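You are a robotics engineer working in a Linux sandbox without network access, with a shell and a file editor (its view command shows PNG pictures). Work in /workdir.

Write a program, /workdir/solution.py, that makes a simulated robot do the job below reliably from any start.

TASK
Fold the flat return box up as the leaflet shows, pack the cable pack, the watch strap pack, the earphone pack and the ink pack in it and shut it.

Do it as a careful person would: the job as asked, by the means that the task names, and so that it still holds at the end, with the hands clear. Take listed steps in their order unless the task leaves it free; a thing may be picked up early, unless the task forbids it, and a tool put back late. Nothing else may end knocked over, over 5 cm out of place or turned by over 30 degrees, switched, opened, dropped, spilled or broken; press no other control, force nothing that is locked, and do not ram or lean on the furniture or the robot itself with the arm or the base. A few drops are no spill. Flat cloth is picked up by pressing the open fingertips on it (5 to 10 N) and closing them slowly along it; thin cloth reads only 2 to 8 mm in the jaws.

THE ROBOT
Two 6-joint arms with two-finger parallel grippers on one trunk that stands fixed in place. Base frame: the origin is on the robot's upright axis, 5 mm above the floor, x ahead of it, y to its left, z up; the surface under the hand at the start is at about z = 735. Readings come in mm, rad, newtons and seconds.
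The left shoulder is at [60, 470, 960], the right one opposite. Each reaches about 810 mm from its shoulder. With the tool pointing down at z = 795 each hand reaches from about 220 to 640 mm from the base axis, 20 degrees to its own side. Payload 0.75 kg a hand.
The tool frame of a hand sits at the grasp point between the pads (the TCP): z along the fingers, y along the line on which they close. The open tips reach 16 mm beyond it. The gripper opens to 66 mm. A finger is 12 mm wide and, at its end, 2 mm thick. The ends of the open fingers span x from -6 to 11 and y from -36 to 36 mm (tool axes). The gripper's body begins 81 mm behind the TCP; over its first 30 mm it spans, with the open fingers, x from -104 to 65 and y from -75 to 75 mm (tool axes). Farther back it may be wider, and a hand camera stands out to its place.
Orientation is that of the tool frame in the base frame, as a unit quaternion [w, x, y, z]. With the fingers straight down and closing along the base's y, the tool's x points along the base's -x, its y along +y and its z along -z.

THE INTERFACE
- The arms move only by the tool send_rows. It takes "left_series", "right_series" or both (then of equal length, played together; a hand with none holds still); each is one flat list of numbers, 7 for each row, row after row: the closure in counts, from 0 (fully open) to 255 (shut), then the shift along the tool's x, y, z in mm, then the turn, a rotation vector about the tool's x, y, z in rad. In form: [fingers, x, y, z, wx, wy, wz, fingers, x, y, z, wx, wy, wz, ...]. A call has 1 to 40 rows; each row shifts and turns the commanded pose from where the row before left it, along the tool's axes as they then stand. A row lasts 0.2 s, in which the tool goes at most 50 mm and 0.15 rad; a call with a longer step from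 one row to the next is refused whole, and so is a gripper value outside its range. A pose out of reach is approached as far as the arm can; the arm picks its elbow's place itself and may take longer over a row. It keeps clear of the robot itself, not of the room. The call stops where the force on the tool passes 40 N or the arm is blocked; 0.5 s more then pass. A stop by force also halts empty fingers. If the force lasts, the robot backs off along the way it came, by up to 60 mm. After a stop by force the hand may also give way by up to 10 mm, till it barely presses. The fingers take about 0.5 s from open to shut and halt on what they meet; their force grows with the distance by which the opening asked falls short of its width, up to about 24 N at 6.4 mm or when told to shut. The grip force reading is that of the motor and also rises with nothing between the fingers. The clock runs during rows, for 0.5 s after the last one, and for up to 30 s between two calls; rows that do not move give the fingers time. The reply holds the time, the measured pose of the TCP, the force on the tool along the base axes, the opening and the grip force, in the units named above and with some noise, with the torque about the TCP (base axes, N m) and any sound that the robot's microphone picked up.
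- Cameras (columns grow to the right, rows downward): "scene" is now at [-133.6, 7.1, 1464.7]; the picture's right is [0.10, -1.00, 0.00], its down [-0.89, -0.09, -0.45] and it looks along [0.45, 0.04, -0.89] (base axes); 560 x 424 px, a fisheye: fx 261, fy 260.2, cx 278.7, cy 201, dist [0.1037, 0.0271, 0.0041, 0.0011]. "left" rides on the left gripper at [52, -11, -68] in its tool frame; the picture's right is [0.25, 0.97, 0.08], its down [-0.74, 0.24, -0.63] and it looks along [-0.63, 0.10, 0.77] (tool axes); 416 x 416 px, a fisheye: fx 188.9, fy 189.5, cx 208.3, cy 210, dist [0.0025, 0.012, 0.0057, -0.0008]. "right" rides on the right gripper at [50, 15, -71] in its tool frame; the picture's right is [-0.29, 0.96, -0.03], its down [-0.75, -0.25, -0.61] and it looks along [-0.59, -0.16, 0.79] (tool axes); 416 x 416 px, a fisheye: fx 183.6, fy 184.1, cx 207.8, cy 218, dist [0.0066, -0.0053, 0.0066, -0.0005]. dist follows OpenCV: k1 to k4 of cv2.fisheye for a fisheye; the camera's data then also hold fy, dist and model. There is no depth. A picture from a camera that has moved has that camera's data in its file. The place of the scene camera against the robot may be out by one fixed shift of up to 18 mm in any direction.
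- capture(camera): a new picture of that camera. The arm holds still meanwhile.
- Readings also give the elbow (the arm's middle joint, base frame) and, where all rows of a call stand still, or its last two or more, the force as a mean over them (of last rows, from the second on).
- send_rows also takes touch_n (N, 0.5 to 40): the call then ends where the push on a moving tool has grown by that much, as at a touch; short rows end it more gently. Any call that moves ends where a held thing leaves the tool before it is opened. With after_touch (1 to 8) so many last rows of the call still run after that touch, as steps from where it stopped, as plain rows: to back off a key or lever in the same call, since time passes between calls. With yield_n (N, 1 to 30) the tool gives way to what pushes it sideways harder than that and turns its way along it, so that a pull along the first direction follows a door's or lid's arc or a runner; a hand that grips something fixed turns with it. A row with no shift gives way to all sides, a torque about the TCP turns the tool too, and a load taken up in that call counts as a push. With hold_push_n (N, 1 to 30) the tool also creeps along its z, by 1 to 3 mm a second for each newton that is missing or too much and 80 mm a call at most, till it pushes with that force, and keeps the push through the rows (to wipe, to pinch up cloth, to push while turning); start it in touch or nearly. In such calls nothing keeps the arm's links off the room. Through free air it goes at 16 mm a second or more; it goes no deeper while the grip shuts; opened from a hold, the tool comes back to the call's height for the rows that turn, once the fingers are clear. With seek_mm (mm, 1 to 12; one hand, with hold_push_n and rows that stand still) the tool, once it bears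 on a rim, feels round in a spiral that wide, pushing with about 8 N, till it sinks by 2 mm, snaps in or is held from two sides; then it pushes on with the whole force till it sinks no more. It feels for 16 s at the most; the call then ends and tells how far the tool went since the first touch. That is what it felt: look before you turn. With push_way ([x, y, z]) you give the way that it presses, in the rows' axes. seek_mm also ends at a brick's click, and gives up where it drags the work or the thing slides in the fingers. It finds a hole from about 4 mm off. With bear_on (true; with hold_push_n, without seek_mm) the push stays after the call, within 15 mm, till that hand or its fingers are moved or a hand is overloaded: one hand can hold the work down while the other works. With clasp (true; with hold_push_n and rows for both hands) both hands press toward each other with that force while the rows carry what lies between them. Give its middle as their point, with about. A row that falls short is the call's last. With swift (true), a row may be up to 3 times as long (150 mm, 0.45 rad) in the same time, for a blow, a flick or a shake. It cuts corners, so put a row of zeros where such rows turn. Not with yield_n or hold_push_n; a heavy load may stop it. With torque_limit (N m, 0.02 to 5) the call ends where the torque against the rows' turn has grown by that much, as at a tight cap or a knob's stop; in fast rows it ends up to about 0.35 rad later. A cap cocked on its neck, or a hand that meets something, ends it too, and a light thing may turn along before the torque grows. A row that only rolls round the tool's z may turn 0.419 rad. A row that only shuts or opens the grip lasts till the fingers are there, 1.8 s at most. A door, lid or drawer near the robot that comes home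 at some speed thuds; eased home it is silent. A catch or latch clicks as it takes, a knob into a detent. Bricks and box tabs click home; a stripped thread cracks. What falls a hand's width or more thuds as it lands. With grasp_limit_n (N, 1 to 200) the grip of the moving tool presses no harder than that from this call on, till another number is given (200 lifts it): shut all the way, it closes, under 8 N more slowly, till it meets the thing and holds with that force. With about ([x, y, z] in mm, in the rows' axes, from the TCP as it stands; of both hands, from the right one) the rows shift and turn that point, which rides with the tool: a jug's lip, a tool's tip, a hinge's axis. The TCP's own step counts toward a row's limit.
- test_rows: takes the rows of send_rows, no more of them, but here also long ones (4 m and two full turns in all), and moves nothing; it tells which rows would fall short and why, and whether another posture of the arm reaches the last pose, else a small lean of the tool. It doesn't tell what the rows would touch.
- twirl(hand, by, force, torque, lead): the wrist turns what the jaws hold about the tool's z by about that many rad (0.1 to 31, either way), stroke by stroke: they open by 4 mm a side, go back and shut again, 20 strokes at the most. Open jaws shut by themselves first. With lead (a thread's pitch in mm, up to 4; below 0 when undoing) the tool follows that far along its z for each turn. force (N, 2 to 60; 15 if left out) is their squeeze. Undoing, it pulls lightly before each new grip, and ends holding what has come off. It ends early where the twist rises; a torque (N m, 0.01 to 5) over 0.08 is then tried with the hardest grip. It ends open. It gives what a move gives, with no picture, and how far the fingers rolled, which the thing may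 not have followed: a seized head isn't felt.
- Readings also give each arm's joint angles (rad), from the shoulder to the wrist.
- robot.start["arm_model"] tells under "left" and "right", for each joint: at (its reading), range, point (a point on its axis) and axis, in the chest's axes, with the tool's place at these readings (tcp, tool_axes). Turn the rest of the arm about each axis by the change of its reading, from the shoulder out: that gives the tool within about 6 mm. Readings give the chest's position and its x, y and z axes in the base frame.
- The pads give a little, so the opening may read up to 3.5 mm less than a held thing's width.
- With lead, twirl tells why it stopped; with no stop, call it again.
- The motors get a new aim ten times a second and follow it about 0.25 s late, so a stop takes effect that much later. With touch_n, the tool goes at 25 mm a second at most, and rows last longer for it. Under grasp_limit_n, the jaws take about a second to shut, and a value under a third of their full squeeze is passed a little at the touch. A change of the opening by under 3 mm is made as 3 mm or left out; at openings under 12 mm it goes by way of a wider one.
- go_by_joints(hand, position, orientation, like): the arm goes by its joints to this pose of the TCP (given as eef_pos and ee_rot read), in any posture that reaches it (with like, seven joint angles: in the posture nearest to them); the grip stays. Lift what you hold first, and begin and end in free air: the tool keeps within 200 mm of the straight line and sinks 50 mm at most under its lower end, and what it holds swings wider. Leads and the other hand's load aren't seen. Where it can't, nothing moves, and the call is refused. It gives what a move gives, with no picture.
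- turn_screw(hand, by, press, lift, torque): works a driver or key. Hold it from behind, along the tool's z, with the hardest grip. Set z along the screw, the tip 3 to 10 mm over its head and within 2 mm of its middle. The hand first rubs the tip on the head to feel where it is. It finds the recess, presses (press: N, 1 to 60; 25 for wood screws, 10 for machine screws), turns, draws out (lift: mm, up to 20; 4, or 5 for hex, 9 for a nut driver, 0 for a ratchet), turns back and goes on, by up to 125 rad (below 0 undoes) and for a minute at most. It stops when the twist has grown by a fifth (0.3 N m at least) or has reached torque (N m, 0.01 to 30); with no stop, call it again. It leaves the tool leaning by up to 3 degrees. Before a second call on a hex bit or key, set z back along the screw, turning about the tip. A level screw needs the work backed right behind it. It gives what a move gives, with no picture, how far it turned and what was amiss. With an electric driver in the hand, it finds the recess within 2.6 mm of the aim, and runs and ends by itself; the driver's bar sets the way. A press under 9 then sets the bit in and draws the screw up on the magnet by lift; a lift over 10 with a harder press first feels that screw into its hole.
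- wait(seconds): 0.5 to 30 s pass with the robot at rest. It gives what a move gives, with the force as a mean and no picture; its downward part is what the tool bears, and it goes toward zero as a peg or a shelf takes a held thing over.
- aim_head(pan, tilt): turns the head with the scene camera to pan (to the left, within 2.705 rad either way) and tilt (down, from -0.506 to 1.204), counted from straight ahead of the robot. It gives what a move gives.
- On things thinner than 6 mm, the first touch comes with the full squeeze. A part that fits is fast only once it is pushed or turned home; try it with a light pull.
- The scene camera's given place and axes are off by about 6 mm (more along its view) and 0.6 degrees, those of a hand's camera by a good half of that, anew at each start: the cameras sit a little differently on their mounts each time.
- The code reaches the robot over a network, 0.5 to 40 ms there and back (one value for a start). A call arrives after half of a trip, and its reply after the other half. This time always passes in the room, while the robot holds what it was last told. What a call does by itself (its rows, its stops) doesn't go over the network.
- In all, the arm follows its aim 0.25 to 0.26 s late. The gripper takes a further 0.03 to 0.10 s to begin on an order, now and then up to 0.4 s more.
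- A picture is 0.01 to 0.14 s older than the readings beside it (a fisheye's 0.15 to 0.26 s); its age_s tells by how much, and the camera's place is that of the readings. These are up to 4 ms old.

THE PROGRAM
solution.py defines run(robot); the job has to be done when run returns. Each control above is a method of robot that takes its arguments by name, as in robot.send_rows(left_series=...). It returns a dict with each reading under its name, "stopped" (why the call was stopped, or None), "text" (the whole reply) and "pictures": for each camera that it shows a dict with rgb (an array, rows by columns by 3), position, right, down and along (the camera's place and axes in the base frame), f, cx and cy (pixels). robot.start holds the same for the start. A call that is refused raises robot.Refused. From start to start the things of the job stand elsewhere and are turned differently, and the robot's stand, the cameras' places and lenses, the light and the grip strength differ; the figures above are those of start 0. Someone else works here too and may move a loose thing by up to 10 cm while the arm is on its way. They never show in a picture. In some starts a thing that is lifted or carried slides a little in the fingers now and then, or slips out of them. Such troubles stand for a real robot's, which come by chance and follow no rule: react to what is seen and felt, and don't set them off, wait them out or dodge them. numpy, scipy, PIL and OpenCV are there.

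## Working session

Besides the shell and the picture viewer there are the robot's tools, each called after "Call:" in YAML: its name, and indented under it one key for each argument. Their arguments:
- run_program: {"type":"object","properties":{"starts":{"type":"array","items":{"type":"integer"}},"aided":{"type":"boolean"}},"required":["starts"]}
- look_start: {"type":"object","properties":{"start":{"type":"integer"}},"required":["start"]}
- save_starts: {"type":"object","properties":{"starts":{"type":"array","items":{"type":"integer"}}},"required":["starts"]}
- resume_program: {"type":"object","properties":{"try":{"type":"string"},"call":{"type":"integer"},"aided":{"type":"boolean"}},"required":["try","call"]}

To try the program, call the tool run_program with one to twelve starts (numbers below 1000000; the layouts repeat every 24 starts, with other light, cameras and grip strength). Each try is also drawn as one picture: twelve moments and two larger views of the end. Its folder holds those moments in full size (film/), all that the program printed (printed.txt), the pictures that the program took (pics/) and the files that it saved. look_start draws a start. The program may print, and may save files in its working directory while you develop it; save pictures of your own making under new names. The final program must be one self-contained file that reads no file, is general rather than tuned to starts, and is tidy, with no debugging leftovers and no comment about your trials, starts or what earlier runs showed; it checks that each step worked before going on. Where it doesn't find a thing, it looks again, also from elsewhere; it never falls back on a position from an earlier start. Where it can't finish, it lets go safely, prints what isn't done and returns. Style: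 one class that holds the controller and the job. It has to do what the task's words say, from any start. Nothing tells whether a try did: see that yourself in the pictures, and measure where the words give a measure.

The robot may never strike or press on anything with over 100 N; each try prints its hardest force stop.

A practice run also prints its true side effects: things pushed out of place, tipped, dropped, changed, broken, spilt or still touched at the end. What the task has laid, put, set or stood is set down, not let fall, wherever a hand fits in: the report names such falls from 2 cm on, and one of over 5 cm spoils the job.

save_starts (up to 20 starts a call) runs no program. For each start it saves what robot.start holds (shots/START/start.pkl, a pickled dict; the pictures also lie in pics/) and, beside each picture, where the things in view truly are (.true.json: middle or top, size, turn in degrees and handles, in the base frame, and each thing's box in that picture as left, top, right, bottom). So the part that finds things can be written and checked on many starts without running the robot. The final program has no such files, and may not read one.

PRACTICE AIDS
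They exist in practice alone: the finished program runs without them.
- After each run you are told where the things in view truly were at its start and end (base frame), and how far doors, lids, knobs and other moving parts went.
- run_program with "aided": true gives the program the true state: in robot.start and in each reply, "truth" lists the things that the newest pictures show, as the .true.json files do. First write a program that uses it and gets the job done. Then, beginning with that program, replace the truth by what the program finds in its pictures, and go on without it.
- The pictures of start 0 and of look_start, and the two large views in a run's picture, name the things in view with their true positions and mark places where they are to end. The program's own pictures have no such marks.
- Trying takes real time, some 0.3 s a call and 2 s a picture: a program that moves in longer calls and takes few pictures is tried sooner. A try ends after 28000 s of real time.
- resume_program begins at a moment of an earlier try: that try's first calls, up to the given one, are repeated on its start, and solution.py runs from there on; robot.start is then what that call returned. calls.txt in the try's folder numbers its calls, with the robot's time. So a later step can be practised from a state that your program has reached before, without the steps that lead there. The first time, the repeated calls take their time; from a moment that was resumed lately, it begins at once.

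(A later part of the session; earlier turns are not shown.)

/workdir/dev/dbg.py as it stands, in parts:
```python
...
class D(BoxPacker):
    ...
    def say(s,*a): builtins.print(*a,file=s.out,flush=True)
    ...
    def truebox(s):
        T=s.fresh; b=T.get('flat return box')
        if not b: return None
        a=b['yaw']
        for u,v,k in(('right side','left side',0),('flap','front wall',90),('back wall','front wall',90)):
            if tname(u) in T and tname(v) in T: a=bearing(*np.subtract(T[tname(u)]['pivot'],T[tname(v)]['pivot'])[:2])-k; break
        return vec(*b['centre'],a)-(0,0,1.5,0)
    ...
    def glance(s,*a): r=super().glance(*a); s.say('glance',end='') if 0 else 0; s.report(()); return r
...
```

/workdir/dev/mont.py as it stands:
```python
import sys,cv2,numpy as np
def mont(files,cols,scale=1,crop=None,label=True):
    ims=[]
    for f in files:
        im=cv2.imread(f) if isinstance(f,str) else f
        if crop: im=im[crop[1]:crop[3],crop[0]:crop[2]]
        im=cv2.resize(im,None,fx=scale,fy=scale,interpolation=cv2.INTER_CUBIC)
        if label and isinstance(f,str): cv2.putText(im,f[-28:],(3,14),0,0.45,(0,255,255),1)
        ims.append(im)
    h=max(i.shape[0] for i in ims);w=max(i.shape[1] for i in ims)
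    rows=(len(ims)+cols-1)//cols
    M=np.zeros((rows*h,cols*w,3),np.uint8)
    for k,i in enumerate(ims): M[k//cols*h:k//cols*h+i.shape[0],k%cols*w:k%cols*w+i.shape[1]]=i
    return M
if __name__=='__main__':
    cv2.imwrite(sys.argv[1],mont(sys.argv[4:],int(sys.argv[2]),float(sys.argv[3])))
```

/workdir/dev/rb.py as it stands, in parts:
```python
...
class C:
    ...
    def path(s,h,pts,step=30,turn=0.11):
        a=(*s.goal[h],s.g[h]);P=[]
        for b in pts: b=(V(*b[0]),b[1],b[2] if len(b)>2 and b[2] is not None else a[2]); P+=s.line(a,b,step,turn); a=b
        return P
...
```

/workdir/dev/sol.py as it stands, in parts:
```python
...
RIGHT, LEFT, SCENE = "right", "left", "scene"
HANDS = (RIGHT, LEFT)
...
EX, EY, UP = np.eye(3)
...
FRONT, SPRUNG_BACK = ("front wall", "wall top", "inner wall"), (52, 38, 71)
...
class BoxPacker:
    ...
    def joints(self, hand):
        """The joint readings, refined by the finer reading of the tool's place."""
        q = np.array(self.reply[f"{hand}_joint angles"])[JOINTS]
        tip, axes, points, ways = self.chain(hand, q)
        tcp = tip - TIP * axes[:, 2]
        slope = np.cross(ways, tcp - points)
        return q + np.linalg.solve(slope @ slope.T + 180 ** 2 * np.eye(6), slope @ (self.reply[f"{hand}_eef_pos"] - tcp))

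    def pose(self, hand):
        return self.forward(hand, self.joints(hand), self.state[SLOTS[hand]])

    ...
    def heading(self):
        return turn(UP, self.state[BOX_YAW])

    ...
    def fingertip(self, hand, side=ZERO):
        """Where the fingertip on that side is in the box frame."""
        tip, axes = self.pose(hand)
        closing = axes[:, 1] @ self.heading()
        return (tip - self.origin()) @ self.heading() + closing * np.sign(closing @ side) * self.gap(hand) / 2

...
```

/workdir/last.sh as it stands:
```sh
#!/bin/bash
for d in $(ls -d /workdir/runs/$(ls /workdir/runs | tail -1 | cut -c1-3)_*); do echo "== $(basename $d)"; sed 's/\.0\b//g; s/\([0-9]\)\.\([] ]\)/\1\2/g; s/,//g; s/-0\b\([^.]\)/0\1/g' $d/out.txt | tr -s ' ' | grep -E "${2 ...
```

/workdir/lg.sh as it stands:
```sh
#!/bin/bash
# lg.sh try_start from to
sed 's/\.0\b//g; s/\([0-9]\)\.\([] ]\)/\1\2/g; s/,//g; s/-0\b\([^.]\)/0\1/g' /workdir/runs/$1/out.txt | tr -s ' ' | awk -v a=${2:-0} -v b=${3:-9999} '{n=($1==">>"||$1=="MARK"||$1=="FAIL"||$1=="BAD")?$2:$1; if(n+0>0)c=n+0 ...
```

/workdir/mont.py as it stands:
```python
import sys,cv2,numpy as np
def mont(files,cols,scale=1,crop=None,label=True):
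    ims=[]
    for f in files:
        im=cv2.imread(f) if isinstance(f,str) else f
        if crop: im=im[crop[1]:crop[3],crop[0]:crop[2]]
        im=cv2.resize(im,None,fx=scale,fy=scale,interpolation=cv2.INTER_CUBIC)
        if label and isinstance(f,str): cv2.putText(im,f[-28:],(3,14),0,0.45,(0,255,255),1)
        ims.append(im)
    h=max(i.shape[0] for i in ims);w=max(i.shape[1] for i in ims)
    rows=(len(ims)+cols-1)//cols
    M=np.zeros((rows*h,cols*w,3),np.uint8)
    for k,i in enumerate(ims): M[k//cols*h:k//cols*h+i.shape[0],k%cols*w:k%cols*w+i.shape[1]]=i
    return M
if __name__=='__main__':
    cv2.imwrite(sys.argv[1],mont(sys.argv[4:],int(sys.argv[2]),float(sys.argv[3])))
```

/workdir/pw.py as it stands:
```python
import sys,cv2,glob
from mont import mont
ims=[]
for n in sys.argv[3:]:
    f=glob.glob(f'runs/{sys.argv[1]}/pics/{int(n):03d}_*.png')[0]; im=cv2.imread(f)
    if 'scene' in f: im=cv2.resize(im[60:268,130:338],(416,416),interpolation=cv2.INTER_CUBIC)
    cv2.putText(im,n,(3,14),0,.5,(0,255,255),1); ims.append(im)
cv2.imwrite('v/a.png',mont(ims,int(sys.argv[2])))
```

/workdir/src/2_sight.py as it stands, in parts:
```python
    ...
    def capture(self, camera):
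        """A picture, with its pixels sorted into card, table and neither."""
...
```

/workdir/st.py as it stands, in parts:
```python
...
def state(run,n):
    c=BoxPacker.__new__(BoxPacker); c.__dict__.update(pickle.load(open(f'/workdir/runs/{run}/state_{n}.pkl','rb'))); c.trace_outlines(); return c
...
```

Call:
run_program:
  starts: [206,210,175]
  aided: true

```text
start 206: the program ran to its end; ended at 1182 s after 561 calls; force stops 1, the hardest at 40 N; side effects: none; picture: runs/166_start206/film.png
truly, at the start (base frame, mm): flat return box middle [364.0, -229.0, 738.0], turned -98.0 degrees; cable pack middle [422.0, 74.0, 750.0], turned -147.0 degrees; flat return box inside top [365.0, -229.0, 739.0], turned -98.0 degrees; watch strap pack middle [429.0, 170.0, 748.0], turned 34.0 degrees; earphone pack middle [325.0, 82.0, 750.0], turned 2.0 degrees; ink pack middle [356.0, 170.0, 750.0], turned -15.0 degrees; flat return box left side middle [380.0, -121.0, 738.0], turned to 0.0 degrees (shut 90.0, open 0.0); flat return box back wall middle [455.0, -242.0, 738.0], turned to -0.0 degrees (shut 90.0, open 0.0); flat return box front wall middle [273.0, -215.0, 738.0], turned to -0.0 degrees (shut 90.0, open 0.0); flat return box left back ear middle [470.0, -134.0, 738.0], turned to 0.0 degrees (shut 90.0, open 0.0); flat return box left front ear middle [286.0, -107.0, 738.0], turned to -0.0 degrees (shut 90.0, open 0.0); flat return box wall top middle [247.0, -211.0, 738.0], turned to -0.0 degrees (shut 90.0, open 0.0); flat return box right side middle [348.0, -337.0, 738.0], turned to 0.0 degrees (shut 90.0, open 0.0); flat return box inner wall middle [222.0, -208.0, 738.0], turned to 0.0 degrees (shut 90.0, open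 0.0); goods tray middle [390.0, 128.0, 742.0], turned -104.0 degrees; flat return box right back ear middle [438.0, -350.0, 738.0], turned to 0.0 degrees (shut 90.0, open 0.0)
truly, at the end (base frame, mm): cable pack middle [471.0, -281.0, 748.0], turned -32.0 degrees; flat return box inside top [432.0, -296.0, 739.0], turned -122.0 degrees; earphone pack middle [432.0, -344.0, 749.0], turned 148.0 degrees; ink pack middle [432.0, -253.0, 749.0], turned 148.0 degrees; flat return box right lid wing middle [391.0, -366.0, 765.0], turned to 92.4 degrees (shut 90.0, open 0.0); flat return box right side middle [384.0, -368.0, 760.0], turned to 90.3 degrees (shut 90.0, open 0.0); flat return box right back ear middle [453.0, -381.0, 760.0], turned to 89.4 degrees (shut 90.0, open 0.0); flat return box lid middle [436.0, -298.0, 782.0], turned to 93.4 degrees (shut 90.0, open 0.0); flat return box wall top middle [375.0, -259.0, 783.0], turned to 89.1 degrees (shut 90.0, open 0.0); goods tray middle [387.0, 128.0, 742.0], turned -103.0 degrees; flat return box back wall middle [490.0, -332.0, 760.0], turned to 87.2 degrees (shut 90.0, open 0.0); flat return box lid flap middle [381.0, -263.0, 763.0], turned to 84.6 degrees (shut 90.0, open 0.0); flat return box inner wall middle [377.0, -261.0, 761.0], turned to 91.4 degrees (shut 90.0, open 0.0); flat return box front wall middle [372.0, -257.0, 760.0], turned to 89.4 degrees (shut 90.0, open 0.0); flat return box left back ear middle [519.0, -278.0, 760.0], turned to 89.3 degrees (shut 90.0, open 0.0); flat return box left lid wing middle [478.0, -228.0, 765.0], turned to 91.5 degrees (shut 90.0, open 0.0)
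truly, parts that move: flat return box left side turns from 90 (shut) to 0 (open) degrees: 0 at the start, 0 to 146.6 on the way, 89.2 at the end; flat return box back wall turns from 90 (shut) to 0 (open) degrees: -0 at the start, -0.9 to 90.6 on the way, 87.2 at the end; flat return box front wall turns from 90 (shut) to 0 (open) degrees: -0 at the start, -0.1 to 90.7 on the way, 89.4 at the end; flat return box left back ear turns from 90 (shut) to 0 (open) degrees: 0 at the start, -24.8 to 152.5 on the way, 89.3 at the end; flat return box left front ear turns from 90 (shut) to 0 (open) degrees: -0 at the start, -24.4 to 153.7 on the way, 89.6 at the end; flat return box wall top turns from 90 (shut) to 0 (open) degrees: -0 at the start, -0 to 89.1 on the way, 89.1 at the end; flat return box right side turns from 90 (shut) to 0 (open) degrees: 0 at the start, 0 to 145.3 on the way, 90.3 at the end; flat return box inner wall turns from 90 (shut) to 0 (open) degrees: 0 at the start, -0.1 to 124 on the way, 91.4 at the end

start 210: the program ran to its end; ended at 1258 s after 597 calls; force stops 0; side effects: none; picture: runs/166_start210/film.png
truly, at the start (base frame, mm): flat return box middle [416.0, -359.0, 740.0], turned -138.0 degrees; cable pack middle [310.0, 57.0, 751.0], turned 139.0 degrees; flat return box inside top [417.0, -360.0, 741.0], turned -138.0 degrees; watch strap pack middle [291.0, -25.0, 751.0], turned -150.0 degrees; earphone pack middle [404.0, -61.0, 751.0], turned 86.0 degrees; ink pack middle [414.0, 27.0, 752.0], turned 113.0 degrees; goods tray middle [357.0, 3.0, 744.0], turned 77.0 degrees; flat return box right side middle [334.0, -431.0, 740.0], turned to 0.0 degrees (shut 90.0, open 0.0); flat return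 box front wall middle [355.0, -290.0, 740.0], turned to -0.0 degrees (shut 90.0, open 0.0); flat return box right front ear middle [272.0, -361.0, 740.0], turned to -0.0 degrees (shut 90.0, open 0.0); flat return box right back ear middle [395.0, -499.0, 740.0], turned to 0.0 degrees (shut 90.0, open 0.0); flat return box back wall middle [477.0, -427.0, 740.0], turned to -0.0 degrees (shut 90.0, open 0.0); flat return box wall top middle [337.0, -271.0, 740.0], turned to -0.0 degrees (shut 90.0, open 0.0); flat return box inner wall middle [320.0, -252.0, 740.0], turned to 0.0 degrees (shut 90.0, open 0.0); flat return box left side middle [497.0, -286.0, 740.0], turned to 0.0 degrees (shut 90.0, open 0.0); flat return box left front ear middle [434.0, -216.0, 740.0], turned to -0.0 degrees (shut 90.0, open 0.0)
truly, at the end (base frame, mm): flat return box inside top [437.0, -292.0, 741.0], turned -123.0 degrees; ink pack middle [436.0, -240.0, 751.0], turned 150.0 degrees; flat return box right lid wing middle [395.0, -362.0, 768.0], turned to 92.2 degrees (shut 90.0, open 0.0); flat return box right side middle [389.0, -364.0, 762.0], turned to 89.2 degrees (shut 90.0, open 0.0); flat return box lid middle [441.0, -294.0, 785.0], turned to 92.8 degrees (shut 90.0, open 0.0); flat return box wall top middle [380.0, -255.0, 785.0], turned to 89.6 degrees (shut 90.0, open 0.0); flat return box lid flap middle [386.0, -259.0, 767.0], turned to 85.3 degrees (shut 90.0, open 0.0); flat return box inner wall middle [383.0, -257.0, 762.0], turned to 90.9 degrees (shut 90.0, open 0.0); flat return box front wall middle [377.0, -253.0, 762.0], turned to 89.4 degrees (shut 90.0, open 0.0); flat return box left side middle [482.0, -218.0, 762.0], turned to 89.2 degrees (shut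 90.0, open 0.0); goods tray middle [360.0, 10.0, 744.0], turned 78.0 degrees; red t-shirt middle [670.0, 171.0, 775.0], its own corners (two of the hem, then the upper outer ends) [[603.0, 183.0, 744.0], [663.0, 171.0, 744.0], [696.0, 79.0, 749.0], [619.0, 238.0, 743.0]], the middle of its top edge [769.0, 138.0, 744.0], 18% lying open; returns basket middle [678.0, 162.0, 773.0], turned -95.0 degrees
truly, parts that move: flat return box right side turns from 90 (shut) to 0 (open) degrees: 0 at the start, 0 to 146.4 on the way, 89.2 at the end; flat return box front wall turns from 90 (shut) to 0 (open) degrees: -0 at the start, -0.1 to 90.6 on the way, 89.4 at the end; flat return box right front ear turns from 90 (shut) to 0 (open) degrees: -0 at the start, -27.9 to 153.2 on the way, 89.6 at the end; flat return box right back ear turns from 90 (shut) to 0 (open) degrees: 0 at the start, -27.9 to 152.1 on the way, 89.3 at the end; flat return box back wall turns from 90 (shut) to 0 (open) degrees: -0 at the start, -0.6 to 90.6 on the way, 87.2 at the end; flat return box wall top turns from 90 (shut) to 0 (open) degrees: -0 at the start, -0 to 89.7 on the way, 89.6 at the end; flat return box inner wall turns from 90 (shut) to 0 (open) degrees: 0 at the start, 0 to 126.2 on the way, 90.9 at the end; flat return box left side turns from 90 (shut) to 0 (open) degrees: 0 at the start, 0 to 146.7 on the way, 89.2 at the end

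start 175: the program ran to its end; ended at 1190 s after 578 calls; force stops 0; side effects: none; picture: runs/166_start175/film.png
truly, at the start (base frame, mm): flat return box middle [479.0, -287.0, 745.0], turned 165.0 degrees; cable pack middle [437.0, 9.0, 757.0], turned -157.0 degrees; flat return box inside top [479.0, -289.0, 747.0], turned 165.0 degrees; watch strap pack middle [438.0, 94.0, 757.0], turned -55.0 degrees; earphone pack middle [544.0, 22.0, 758.0], turned 133.0 degrees; ink pack middle [533.0, 102.0, 758.0], turned 10.0 degrees; flat return box right front ear middle [398.0, -168.0, 745.0], turned to -0.0 degrees (shut 90.0, open 0.0); flat return box right side middle [374.0, -259.0, 745.0], turned to 0.0 degrees (shut 90.0, open 0.0); flat return box front wall middle [502.0, -198.0, 745.0], turned to -0.0 degrees (shut 90.0, open 0.0); flat return box right back ear middle [351.0, -348.0, 745.0], turned to 0.0 degrees (shut 90.0, open 0.0); flat return box wall top middle [509.0, -173.0, 745.0], turned to -0.0 degrees (shut 90.0, open 0.0); flat return box inner wall middle [515.0, -148.0, 745.0], turned to 0.0 degrees (shut 90.0, open 0.0); flat return box back wall middle [456.0, -376.0, 745.0], turned to -0.0 degrees (shut 90.0, open 0.0); flat return box right lid wing middle [338.0, -437.0, 745.0], turned to 0.0 degrees (shut 90.0, open 0.0); flat return box left front ear middle [609.0, -223.0, 745.0], turned to -0.0 degrees (shut 90.0, open 0.0); flat return box left side middle [585.0, -314.0, 745.0], turned to 0.0 degrees (shut 90.0, open 0.0)
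truly, at the end (base frame, mm): cable pack middle [468.0, -289.0, 756.0], turned -31.0 degrees; flat return box inside top [431.0, -301.0, 747.0], turned -123.0 degrees; earphone pack middle [426.0, -355.0, 757.0], turned 144.0 degrees; ink pack middle [430.0, -248.0, 757.0], turned 150.0 degrees; flat return box right lid wing middle [389.0, -371.0, 774.0], turned to 92.3 degrees (shut 90.0, open 0.0); flat return box right side middle [382.0, -373.0, 768.0], turned to 89.2 degrees (shut 90.0, open 0.0); flat return box right back ear middle [452.0, -388.0, 768.0], turned to 89.3 degrees (shut 90.0, open 0.0); flat return box lid middle [435.0, -304.0, 791.0], turned to 92.2 degrees (shut 90.0, open 0.0); flat return box wall top middle [374.0, -264.0, 790.0], turned to 88.1 degrees (shut 90.0, open 0.0); flat return box back wall middle [488.0, -338.0, 768.0], turned to 87.1 degrees (shut 90.0, open 0.0); flat return box lid flap middle [381.0, -269.0, 774.0], turned to 85.9 degrees (shut 90.0, open 0.0); flat return box inner wall middle [377.0, -266.0, 768.0], turned to 92.3 degrees (shut 90.0, open 0.0); flat return box front wall middle [371.0, -263.0, 768.0], turned to 89.4 degrees (shut 90.0, open 0.0); flat return box left back ear middle [518.0, -284.0, 768.0], turned to 89.3 degrees (shut 90.0, open 0.0); flat return box left lid wing middle [477.0, -234.0, 774.0], turned to 92.1 degrees (shut 90.0, open 0.0); flat return box left side middle [476.0, -227.0, 768.0], turned to 89.2 degrees (shut 90.0, open 0.0)
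truly, parts that move: flat return box right front ear turns from 90 (shut) to 0 (open) degrees: -0 at the start, -27.8 to 153.5 on the way, 89.6 at the end; flat return box right side turns from 90 (shut) to 0 (open) degrees: 0 at the start, 0 to 148.1 on the way, 89.2 at the end; flat return box front wall turns from 90 (shut) to 0 (open) degrees: -0 at the start, -0.1 to 90.6 on the way, 89.4 at the end; flat return box right back ear turns from 90 (shut) to 0 (open) degrees: 0 at the start, -27.8 to 152.5 on the way, 89.3 at the end; flat return box wall top turns from 90 (shut) to 0 (open) degrees: -0 at the start, -0 to 88.9 on the way, 88.1 at the end; flat return box inner wall turns from 90 (shut) to 0 (open) degrees: 0 at the start, 0 to 127.1 on the way, 92.3 at the end; flat return box back wall turns from 90 (shut) to 0 (open) degrees: -0 at the start, -0.6 to 90.6 on the way, 87.1 at the end; flat return box right lid wing turns from 90 (shut) to 0 (open) degrees: 0 at the start, 0 to 172 on the way, 92.3 at the end
```

```bash
cd /workdir; ./last.sh 14 'finish|FAIL|BAD|>> [0-9]+ send stopped.*(force|block)|: [a-z]|TIGHT' | grep -v 'LEFT$\|click click\|TIGHT None' | cut -c1-150
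```

```text
== 166_start175
watch strap pack: it slipped from the fingers
MARK 578 finish 1189
== 166_start206
 >> 58 send stopped in row 7 (right hand): the force on the tool passed its limit at 40 N (the readings are from after the stop)
MARK 561 finish 1182
== 166_start210
MARK 597 finish 1258
```

```bash
cd /workdir && grep "capture\|wait" runs/164_start206/calls.txt | awk '$1>200 && $1<420' | cut -c1-22 | tr '\n' ';'; echo; ls runs/164_start206/pics | grep png | awk -F_ '$1>220 && $1<460' | tr '\n' ' '; ./lg.sh 166_start206 195 235 | cut -c1-130
```

```text
206 438.7 s capture;215 460.9 s capture;221 474.8 s wait;226 482.0 s capture;238 516.4 s capture;239 516.5 s capture;264 548.0 s capture;272 566.6 s capture;279 582.3 s capture;307 641.9 s capture;308 642.0 s capture;333 674.0 s capture;341 692.6 s capture;347 707.3 s capture;372 762.8 s capture;373 762.9 s capture;387 782.9 s wait;394 795.9 s capture;403 819.8 s capture;410 833.6 s capture;417 853.6 s wait;
228_right.png 245_right.png 255_right.png 266_right.png 280_left.png 281_scene.png 307_right.png 315_right.png 323_right.png 353_left.png 354_scene.png 379_right.png 388_right.png 394_right.png 421_left.png 422_scene.png 443_right.png 453_right.png 205 437s [ 362 -308 10] e -1 -2 1 140/0 fw=36 wt=0(10) iw=44(33) lfe=86(90)
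 206 send r [ -0.2 -163.9 56.5] e [0 -2 1] g 50.8 0 F [-3 1 1] ls? rs? fw34 wt10 iw33 lid0 flap0
 209 send r [ -1.2 -58 45.9] e [-1 5 2] g 64.4 0 F [ 0 -2 2] ls? rs? fw90 wt16 iw45 lid0 flap0
 210 send r [ 3 -63.7 26.2] e [3 3 6] g 10 18 F [-5 -1 16] ls? rs87 fw91 wt48 iw124 lid0 flap?
 211 send r [ 2.9 -64.7 25 ] e [3 2 5] g 8 33 F [-4 0 11] ls? rs88 fw91 wt56 iw122 lid0 flap?
 212 send r [ 30.3 -61.2 10.8] e [-5 4 -1] g 12.8 2 F [-8 2 1] ls? rs88 fw90 wt52 iw122 lid0 flap?
 213 send r [ 31 -62.9 10.7] e [-4 3 -1] g 8 32 F [-5 1 0] ls? rs88 fw91 wt57 iw122 lid0 flap?
 216 send l [-111.3 -63.4 109.2] e [-1 0 -1] g 0 23 F [-3 -2 1] ls88 rs88 fw91 wt59 iw120 lid? flap?
 219 send r [ 40.1 -65 10.7] e [ 5 1 0] g 8.4 15 F [ 2 -1 9] ls88 rs88 fw91 wt60 iw120 lid? flap?
221 475s [ 339 -207 -95] e -1 -1 0 269/0 lfe=85(90)
 222 send l [-66.9 -62.3 59.9] e [-1 1 0] g 0 23 F [-4 -2 2] ls88 rs88 fw91 wt60 iw120 lid0 flap?
 225 send l [-66.3 -62.8 51.9] e [0 0 1] g 0 23 F [ 5 3 12] ls88 rs88 fw90 wt60 iw119 lid0 flap?
 226 send l [-66.9 -63.7 51.7] e [-1 -1 2] g 0 23 F [ 6 2 24] ls88 rs88 fw90 wt62 iw118 lid0 flap?
 227 send r [ 21.6 -66.2 10.4] e [ 4 0 -1] g 8.8 11 F [ 1 -2 5] ls88 rs88 fw90 wt65 iw115 lid0 flap?
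 228 send l [-67.7 -63.7 51 ] e [-2 -1 1] g 0 23 F [ 7 3 29] ls88 rs88 fw90 wt69 iw111 lid0 flap?
 229 send r [ 20.9 -67.6 9.5] e [ 3 -1 -1] g 8.8 8 F [-1 -1 2] ls89 rs89 fw90 wt77 iw103 lid0 flap?
 >> 230 send heard: click click
 230 send l [-68.4 -64.5 50.4] e [-2 -2 0] g 0 23 F [ 6 2 28] ls89 rs89 fw90 wt80 iw100 lid0 flap?
 231 send r [ 20.5 -67.8 9.5] e [ 3 -2 -1] g 8.8 7 F [-1 -2 1] ls89 rs89 fw90 wt80 iw100 lid0 flap?
 232 send r [ 20.8 -67 9.4] e [ 3 -1 -2] g 18 0 F [ 0 -1 2] ls89 rs89 fw89 wt82 iw97 lid0 flap?
 234 send r [ 20.8 -67 9.4] e [ 3 -1 -2] g 18 0 F [ 1 -1 1] ls89 rs89 fw89 wt85 iw94 lid0 flap?
 235 send l [-63.7 -61.4 55.6] e [2 2 6] g 0 23 F [ 0 0 -2] ls89 rs89 fw89 wt85 iw94 lid0 flap?
```

```bash
cd /workdir && python3 pw.py 164_start206 3 266 280 307 323 353 421; sed -n '227,265p;300,334p' runs/164_start206/calls.txt | cut -c1-60 | sed 's/ s send_rows//' | tr '\n' ';'
cat > solution.py <<'EOF'
import sys; sys.path.insert(0,'/workdir/dev')
from dbg import *
def run(robot):
    o=open('out.txt','w'); r=robot.start
    for k in r:
        if k.startswith(('left_','right_')) and 'joint' not in k and 'elbow' not in k: print(k,r[k],file=o)
    for cam in ('left','right','scene'):
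        r=robot.capture(camera=cam)
        print(cam,[(t['name'][16:],t.get('now'),t['centre']) for t in r['truth'] if 'box' in t['name']],file=o)
EOF
```

```text
227 486.4;228 491.3;229 494.9;230 495.8;231 499.2;232 500.5;233 505.9;234 511.3;235 514.7;236 515.4;237 516.4;238 516.4 s capture;239 516.5 s capture;240 518.5;241 519.2;242 520.0;243 521.3;244 522.2;245 523.2;246 524.0;247 524.9;248 525.7;249 526.6;250 527.4;251 528.3;252 529.0;253 530.0;254 530.7;255 531.7;256 532.6;257 534.4;258 536.8;259 540.5;260 542.5;261 543.4;262 545.4;263 547.9;264 548.0 s capture;265 553.7;300 633.4;301 634.4;302 635.8;303 637.8;304 638.7;305 640.2;306 641.9;307 641.9 s capture;308 642.0 s capture;309 644.1;310 644.9;311 645.6;312 647.0;313 648.1;314 649.0;315 649.8;316 650.7;317 651.5;318 652.4;319 653.1;320 654.1;321 654.8;322 655.8;323 656.5;324 657.5;325 658.4;326 660.2;327 662.5;328 666.1;329 668.5;330 669.5;331 671.4;332 674.0;333 674.0 s capture;334 679.8;
```

View /workdir/v/a.png

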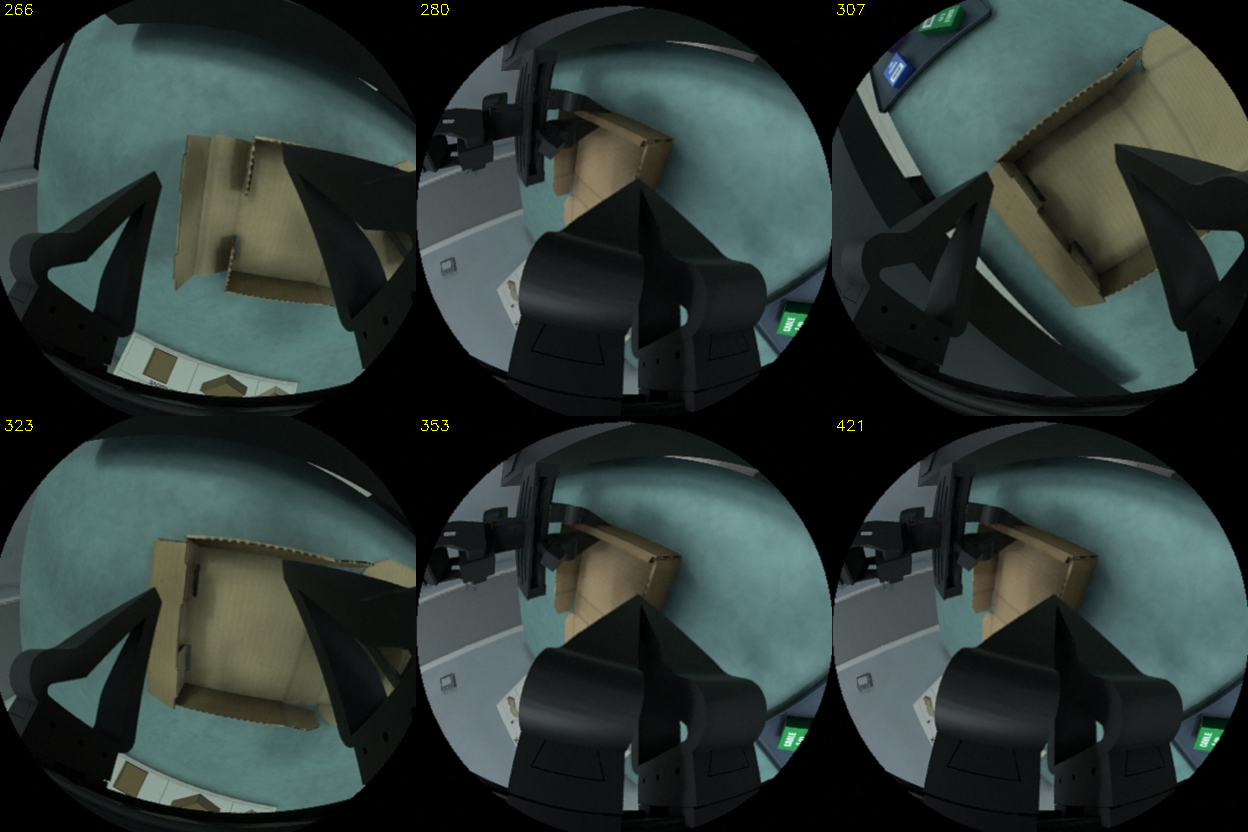

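Call:
resume_program:
  try: "164_start206"
  call: 250
  aided: true

```text
start 206: the program crashed; ended at 527 s after 1 calls; force stops 0; side effects: goods tray was pushed out of place; flat box front is still touched; flat box inner is still touched; picture: runs/167_start206/film.png
truly, at the start (base frame, mm): flat return box middle [364.0, -229.0, 738.0], turned -98.0 degrees; cable pack middle [422.0, 74.0, 750.0], turned -147.0 degrees; flat return box inside top [365.0, -229.0, 739.0], turned -98.0 degrees; watch strap pack middle [429.0, 170.0, 748.0], turned 34.0 degrees; earphone pack middle [325.0, 82.0, 750.0], turned 2.0 degrees; ink pack middle [356.0, 170.0, 750.0], turned -15.0 degrees; flat return box left side middle [380.0, -121.0, 738.0], turned to 0.0 degrees (shut 90.0, open 0.0); flat return box back wall middle [455.0, -242.0, 738.0], turned to -0.0 degrees (shut 90.0, open 0.0); flat return box front wall middle [273.0, -215.0, 738.0], turned to -0.0 degrees (shut 90.0, open 0.0); flat return box left back ear middle [470.0, -134.0, 738.0], turned to 0.0 degrees (shut 90.0, open 0.0); flat return box left front ear middle [286.0, -107.0, 738.0], turned to -0.0 degrees (shut 90.0, open 0.0); flat return box wall top middle [247.0, -211.0, 738.0], turned to -0.0 degrees (shut 90.0, open 0.0); flat return box right side middle [348.0, -337.0, 738.0], turned to 0.0 degrees (shut 90.0, open 0.0); flat return box inner wall middle [222.0, -208.0, 738.0], turned to 0.0 degrees (shut 90.0, open 0.0); goods tray middle [390.0, 128.0, 742.0], turned -104.0 degrees; flat return box right back ear middle [438.0, -350.0, 738.0], turned to 0.0 degrees (shut 90.0, open 0.0)
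truly, at the end (base frame, mm): flat return box middle [339.0, -213.0, 738.0], turned -95.0 degrees; cable pack middle [355.0, 116.0, 750.0], turned -147.0 degrees; flat return box inside top [340.0, -213.0, 739.0], turned -95.0 degrees; watch strap pack middle [360.0, 211.0, 748.0], turned 35.0 degrees; earphone pack middle [256.0, 123.0, 750.0], turned 0.0 degrees; ink pack middle [286.0, 211.0, 750.0], turned -14.0 degrees; flat return box inner wall middle [276.0, -207.0, 764.0], turned to 119.3 degrees (shut 90.0, open 0.0); flat return box front wall middle [270.0, -207.0, 760.0], turned to 90.6 degrees (shut 90.0, open 0.0); flat return box wall top middle [273.0, -207.0, 784.0], turned to 60.1 degrees (shut 90.0, open 0.0); flat return box left side middle [346.0, -126.0, 761.0], turned to 88.2 degrees (shut 90.0, open 0.0); flat return box right side middle [331.0, -300.0, 761.0], turned to 88.1 degrees (shut 90.0, open 0.0); flat return box back wall middle [430.0, -220.0, 738.0], turned to -0.4 degrees (shut 90.0, open 0.0); flat return box right back ear middle [422.0, -311.0, 761.0], turned to -8.9 degrees (shut 90.0, open 0.0); flat return box lid middle [516.0, -228.0, 738.0], turned to 0.1 degrees (shut 90.0, open 0.0); flat return box left lid wing middle [528.0, -129.0, 738.0], turned to 0.1 degrees (shut 90.0, open 0.0); flat return box right lid wing middle [511.0, -326.0, 738.0], turned to 0.1 degrees (shut 90.0, open 0.0)
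truly, parts that move: flat return box left side turns from 90 (shut) to 0 (open) degrees: 0 at the start, 0 to 145.5 on the way, 88.2 at the end; flat return box back wall turns from 90 (shut) to 0 (open) degrees: -0 at the start, -1.1 to 4.1 on the way, -0.4 at the end; flat return box front wall turns from 90 (shut) to 0 (open) degrees: -0 at the start, -0.3 to 90.7 on the way, 90.6 at the end; flat return box left back ear turns from 90 (shut) to 0 (open) degrees: 0 at the start, -26.3 to 0.2 on the way, -11.6 at the end; flat return box left front ear turns from 90 (shut) to 0 (open) degrees: -0 at the start, -26.4 to 159.2 on the way, 90 at the end; flat return box wall top turns from 90 (shut) to 0 (open) degrees: -0 at the start, -2.5 to 60.1 on the way, 60.1 at the end; flat return box right side turns from 90 (shut) to 0 (open) degrees: 0 at the start, 0 to 145.8 on the way, 88.1 at the end; flat return box inner wall turns from 90 (shut) to 0 (open) degrees: 0 at the start, 0 to 126.9 on the way, 119.3 at the end
Traceback (most recent call last):
  File "solution.py", line 9, in run
    print(cam,[(t['name'][16:],t.get('now'),t['centre']) for t in r['truth'] if 'box' in t['name']],file=o)
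                                            ~^^^^^^^^^^
KeyError: 'centre'
```

```bash
cd /workdir && ./last.sh 40 | cut -c1-700; ls runs/167*/pics | grep png
```

```text
== 167_start206
left_eef_pos [264.3 -129.9 787.3]
left_ee_rot [-0.018 0.061 0.932 -0.356]
left_contact_force [0.7 -2.9 32.9]
left_wrist_torque [-0.43 -0.05 0.06]
left_finger_gap 0
left_finger_force 23
right_eef_pos [271 -217.7 766.2]
right_ee_rot [-0.002 0.738 0.675 0.012]
right_contact_force [-1.8 -2.7 3.3]
right_wrist_torque [-0.01 -0.03 0.03]
right_finger_gap 8.8
right_finger_force 7.2
294_left.png
```

```bash
cd /workdir && cat > solution.py <<'EOF'
import sys; sys.path.insert(0,'/workdir/dev')
from dbg import *
def run(robot):
    o=open('out.txt','w'); r=robot.start
    w,x,y,z=r['left_ee_rot']; A=Rotation.from_quat([x,y,z,w]).as_matrix()
    def show(tag,r):
        T={t['name'][16:]:t.get('now') for t in r['truth']}
        print(tag,r['left_eef_pos'],r['left_contact_force'],r['right_finger_gap'],r['right_finger_force'],[T.get(n) for n in FRONT],re.findall('heard:(.*)',r['text']),r['stopped'],file=o,flush=True)
    def left(dz): show('L%g'%dz,robot.send_rows(left_series=[255,*map(float,A.T@(dz*UP)),0,0,0]))
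    def grip(n): show('G%g'%n,robot.send_rows(right_series=[255,0,0,0,0,0,0]*2,grasp_limit_n=n))
    for _ in range(2):
        for d in (2,2,2,2,-2,-2,-2,-2): left(d)
        grip(4)
EOF
```

```text
(no output)
```

Call:
resume_program:
  try: "164_start206"
  call: 250
  aided: true

```text
start 206: the program ran to its end; ended at 541 s after 18 calls; force stops 0; side effects: goods tray was pushed out of place; flat box front is still touched; flat box inner is still touched; picture: runs/168_start206/film.png
truly, at the start (base frame, mm): flat return box middle [364.0, -229.0, 738.0], turned -98.0 degrees; cable pack middle [422.0, 74.0, 750.0], turned -147.0 degrees; flat return box inside top [365.0, -229.0, 739.0], turned -98.0 degrees; watch strap pack middle [429.0, 170.0, 748.0], turned 34.0 degrees; earphone pack middle [325.0, 82.0, 750.0], turned 2.0 degrees; ink pack middle [356.0, 170.0, 750.0], turned -15.0 degrees; flat return box left side middle [380.0, -121.0, 738.0], turned to 0.0 degrees (shut 90.0, open 0.0); flat return box back wall middle [455.0, -242.0, 738.0], turned to -0.0 degrees (shut 90.0, open 0.0); flat return box front wall middle [273.0, -215.0, 738.0], turned to -0.0 degrees (shut 90.0, open 0.0); flat return box left back ear middle [470.0, -134.0, 738.0], turned to 0.0 degrees (shut 90.0, open 0.0); flat return box left front ear middle [286.0, -107.0, 738.0], turned to -0.0 degrees (shut 90.0, open 0.0); flat return box wall top middle [247.0, -211.0, 738.0], turned to -0.0 degrees (shut 90.0, open 0.0); flat return box right side middle [348.0, -337.0, 738.0], turned to 0.0 degrees (shut 90.0, open 0.0); flat return box inner wall middle [222.0, -208.0, 738.0], turned to 0.0 degrees (shut 90.0, open 0.0); goods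 tray middle [390.0, 128.0, 742.0], turned -104.0 degrees; flat return box right back ear middle [438.0, -350.0, 738.0], turned to 0.0 degrees (shut 90.0, open 0.0)
truly, at the end (base frame, mm): flat return box middle [339.0, -210.0, 739.0], turned -95.0 degrees; cable pack middle [355.0, 116.0, 750.0], turned -147.0 degrees; flat return box inside top [340.0, -211.0, 740.0], turned -95.0 degrees; watch strap pack middle [360.0, 211.0, 748.0], turned 35.0 degrees; earphone pack middle [256.0, 123.0, 750.0], turned 0.0 degrees; ink pack middle [286.0, 211.0, 750.0], turned -14.0 degrees; flat return box inner wall middle [276.0, -205.0, 764.0], turned to 118.9 degrees (shut 90.0, open 0.0); flat return box front wall middle [270.0, -205.0, 760.0], turned to 90.5 degrees (shut 90.0, open 0.0); flat return box wall top middle [272.0, -205.0, 784.0], turned to 60.4 degrees (shut 90.0, open 0.0); flat return box left side middle [345.0, -124.0, 762.0], turned to 88.2 degrees (shut 90.0, open 0.0); flat return box right side middle [331.0, -297.0, 762.0], turned to 88.1 degrees (shut 90.0, open 0.0); flat return box back wall middle [430.0, -218.0, 740.0], turned to -0.5 degrees (shut 90.0, open 0.0); flat return box right back ear middle [421.0, -309.0, 763.0], turned to -8.9 degrees (shut 90.0, open 0.0); flat return box lid middle [516.0, -225.0, 741.0], turned to 0.1 degrees (shut 90.0, open 0.0); flat return box left lid wing middle [527.0, -126.0, 741.0], turned to 0.1 degrees (shut 90.0, open 0.0); flat return box right lid wing middle [511.0, -324.0, 741.0], turned to 0.1 degrees (shut 90.0, open 0.0)
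truly, parts that move: flat return box left side turns from 90 (shut) to 0 (open) degrees: 0 at the start, 0 to 88.2 on the way, 88.2 at the end; flat return box back wall turns from 90 (shut) to 0 (open) degrees: -0 at the start, -0.5 to -0 on the way, -0.5 at the end; flat return box front wall turns from 90 (shut) to 0 (open) degrees: -0 at the start, -0 to 90.6 on the way, 90.5 at the end; flat return box left back ear turns from 90 (shut) to 0 (open) degrees: 0 at the start, 0 to 0 on the way, 0 at the end; flat return box left front ear turns from 90 (shut) to 0 (open) degrees: -0 at the start, -0 to -0 on the way, -0 at the end; flat return box wall top turns from 90 (shut) to 0 (open) degrees: -0 at the start, -0 to 60.4 on the way, 60.4 at the end; flat return box right side turns from 90 (shut) to 0 (open) degrees: 0 at the start, 0 to 88.1 on the way, 88.1 at the end; flat return box inner wall turns from 90 (shut) to 0 (open) degrees: 0 at the start, 0 to 119.3 on the way, 118.9 at the end
```

```bash
cd /workdir && ./last.sh 40 | cut -c1-200
```

```text
== 168_start206
L2 [264.2 -129.7 787.3] [1.4 -7.4 30.7] 8.8 6.8 [90.6 60.1 119.3] [] None
L2 [264 -129.5 787.3] [1.9 -8.8 28] 8.8 6.9 [90.5 60.2 119.2] [] None
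L2 [263.7 -129.3 787.5] [2.8 -10.5 24.4] 8.8 7.3 [90.5 60.3 119.1] [] None
L2 [263.1 -128.9 787.5] [3.3 -12.7 21.6] 8.8 7.5 [90.5 60.4 119] [] None
L-2 [263.1 -128.7 787.5] [2.8 -8.3 26] 8.8 7.4 [90.5 60.4 119] [] None
L-2 [263.1 -128.7 787.5] [2.1 -6.8 27] 8.8 7.5 [90.5 60.4 119] [] None
L-2 [263.2 -128.6 787.5] [0.9 -3.9 28] 8.8 7.3 [90.5 60.4 119] [] None
L-2 [263.2 -128.6 787.5] [1.2 -3.5 25.3] 8.8 7.5 [90.5 60.4 119] [] None
G4 [263.5 -128.5 787.5] [0.6 -4.4 26.3] 8.8 4.5 [90.5 60.3 118.9] [] None
L2 [263.5 -128.5 787.5] [0.5 -2.7 26.9] 8.8 4.1 [90.5 60.3 118.9] [] None
L2 [263.6 -128.5 787.4] [0.2 -4.5 30.3] 8.8 4.4 [90.5 60.3 118.9] [] None
L2 [263.5 -128.3 787.4] [0.8 -6.5 27.9] 8.8 4.3 [90.5 60.3 118.9] [] None
L2 [262.9 -128.1 787.6] [1.2 -8.2 25.8] 8.8 3.9 [90.5 60.4 118.9] [] None
L-2 [262.9 -128 787.6] [1.1 -5.1 25.4] 8.8 4.2 [90.5 60.4 118.9] [] None
L-2 [263 -127.9 787.6] [0.8 -4.8 27.5] 8.8 3.9 [90.5 60.4 118.9] [] None
L-2 [263.2 -127.9 787.6] [-0.1 -2.7 24.7] 8.8 4.3 [90.5 60.4 118.9] [] None
L-2 [263.2 -127.9 787.6] [1.7 -4 25.6] 8.8 3.7 [90.5 60.4 118.9] [] None
G4 [263.3 -127.8 787.6] [-0.1 -3.2 26.2] 8.8 4.1 [90.5 60.4 118.9] [] None
```

```bash
cd /workdir && cat > solution.py <<'EOF'
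import sys; sys.path.insert(0,'/workdir/dev')
from dbg import *
def run(robot):
    c=D(robot,('166_start206',221)); 
    c.wanted={h:c.joints(h) for h in HANDS}
    c.glance(LEFT,SCENE); c.capture(RIGHT); c.say(c.off, c.truebox(),c.state[40:44])
    for h in HANDS: c.say(h,c.fingertip(h),c.heading().T@c.pose(h)[1]*100, c.reply[h+'_contact_force']@c.heading())
EOF
```

```text
(no output)
```

Call:
resume_program:
  try: "164_start206"
  call: 250
  aided: true

```text
start 206: the program ran to its end; ended at 528 s after 3 calls; force stops 0; side effects: goods tray was pushed out of place; flat box front is still touched; flat box inner is still touched; picture: runs/169_start206/film.png
truly, at the start (base frame, mm): flat return box middle [364.0, -229.0, 738.0], turned -98.0 degrees; cable pack middle [422.0, 74.0, 750.0], turned -147.0 degrees; flat return box inside top [365.0, -229.0, 739.0], turned -98.0 degrees; watch strap pack middle [429.0, 170.0, 748.0], turned 34.0 degrees; earphone pack middle [325.0, 82.0, 750.0], turned 2.0 degrees; ink pack middle [356.0, 170.0, 750.0], turned -15.0 degrees; flat return box left side middle [380.0, -121.0, 738.0], turned to 0.0 degrees (shut 90.0, open 0.0); flat return box back wall middle [455.0, -242.0, 738.0], turned to -0.0 degrees (shut 90.0, open 0.0); flat return box front wall middle [273.0, -215.0, 738.0], turned to -0.0 degrees (shut 90.0, open 0.0); flat return box left back ear middle [470.0, -134.0, 738.0], turned to 0.0 degrees (shut 90.0, open 0.0); flat return box left front ear middle [286.0, -107.0, 738.0], turned to -0.0 degrees (shut 90.0, open 0.0); flat return box wall top middle [247.0, -211.0, 738.0], turned to -0.0 degrees (shut 90.0, open 0.0); flat return box right side middle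 [348.0, -337.0, 738.0], turned to 0.0 degrees (shut 90.0, open 0.0); flat return box inner wall middle [222.0, -208.0, 738.0], turned to 0.0 degrees (shut 90.0, open 0.0); goods tray middle [390.0, 128.0, 742.0], turned -104.0 degrees; flat return box right back ear middle [438.0, -350.0, 738.0], turned to 0.0 degrees (shut 90.0, open 0.0)
truly, at the end (base frame, mm): flat return box middle [339.0, -213.0, 738.0], turned -95.0 degrees; cable pack middle [355.0, 116.0, 750.0], turned -147.0 degrees; flat return box inside top [340.0, -213.0, 739.0], turned -95.0 degrees; watch strap pack middle [360.0, 211.0, 748.0], turned 35.0 degrees; earphone pack middle [256.0, 123.0, 750.0], turned 0.0 degrees; ink pack middle [286.0, 211.0, 750.0], turned -14.0 degrees; flat return box inner wall middle [276.0, -207.0, 764.0], turned to 119.3 degrees (shut 90.0, open 0.0); flat return box front wall middle [270.0, -207.0, 760.0], turned to 90.6 degrees (shut 90.0, open 0.0); flat return box wall top middle [273.0, -207.0, 784.0], turned to 60.1 degrees (shut 90.0, open 0.0); flat return box left side middle [346.0, -126.0, 761.0], turned to 88.2 degrees (shut 90.0, open 0.0); flat return box right side middle [331.0, -300.0, 761.0], turned to 88.1 degrees (shut 90.0, open 0.0); flat return box back wall middle [430.0, -220.0, 738.0], turned to -0.4 degrees (shut 90.0, open 0.0); flat return box right back ear middle [422.0, -311.0, 761.0], turned to -8.9 degrees (shut 90.0, open 0.0); flat return box lid middle [516.0, -228.0, 738.0], turned to 0.1 degrees (shut 90.0, open 0.0); flat return box left lid wing middle [528.0, -129.0, 738.0], turned to 0.1 degrees (shut 90.0, open 0.0); flat return box right lid wing middle [511.0, -326.0, 738.0], turned to 0.1 degrees (shut 90.0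, open 0.0)
truly, parts that move: flat return box left side turns from 90 (shut) to 0 (open) degrees: 0 at the start, 0 to 88.2 on the way, 88.2 at the end; flat return box back wall turns from 90 (shut) to 0 (open) degrees: -0 at the start, -0.4 to -0 on the way, -0.4 at the end; flat return box front wall turns from 90 (shut) to 0 (open) degrees: -0 at the start, -0 to 90.6 on the way, 90.6 at the end; flat return box left back ear turns from 90 (shut) to 0 (open) degrees: 0 at the start, 0 to 0 on the way, 0 at the end; flat return box left front ear turns from 90 (shut) to 0 (open) degrees: -0 at the start, -0 to -0 on the way, -0 at the end; flat return box wall top turns from 90 (shut) to 0 (open) degrees: -0 at the start, -0 to 60.1 on the way, 60.1 at the end; flat return box right side turns from 90 (shut) to 0 (open) degrees: 0 at the start, 0 to 88.1 on the way, 88.1 at the end; flat return box inner wall turns from 90 (shut) to 0 (open) degrees: 0 at the start, 0 to 119.3 on the way, 119.3 at the end
```

```bash
cd /workdir && ./last.sh 40 | cut -c1-200; python3 - <<'EOF'
import cv2,glob,numpy as np
f=sorted(glob.glob('/workdir/runs/169*/pics/*.png')); print(f)
a=cv2.imread([x for x in f if 'left' in x][0])[100:260,130:290]; b=cv2.imread([x for x in f if 'right' in x][0])
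cv2.imwrite('/workdir/v/a.png',np.hstack([cv2.resize(x,(560,560),interpolation=cv2.INTER_CUBIC) for x in (a,b)]))
EOF
```

```text
== 169_start206
223 527s [ 339 -214 -95] e -2 0 0 208/2
[ 1.3 -1.1 -0.8 0 ] [ 339 -213 736.5 -95 ] [ 338.6 -213.7 735.7 -94.8]
right [ 13.4 -65.4 13.3] [[-100 0.5 -0.8]
 [ 0.5 100 0.6]
 [ 0.8 0.6 -100 ]] [ 2.8 -1.6 3.3]
left [-67.8 -72.1 46.9] [[ -4 -72.2 69 ]
 [-99.9 4.9 -0.6]
 [ -2.9 -69 -72.3]] [ 2.8 0.9 32.9]
['/workdir/runs/169_start206/pics/295_left.png', '/workdir/runs/169_start206/pics/296_scene.png', '/workdir/runs/169_start206/pics/297_right.png']
```

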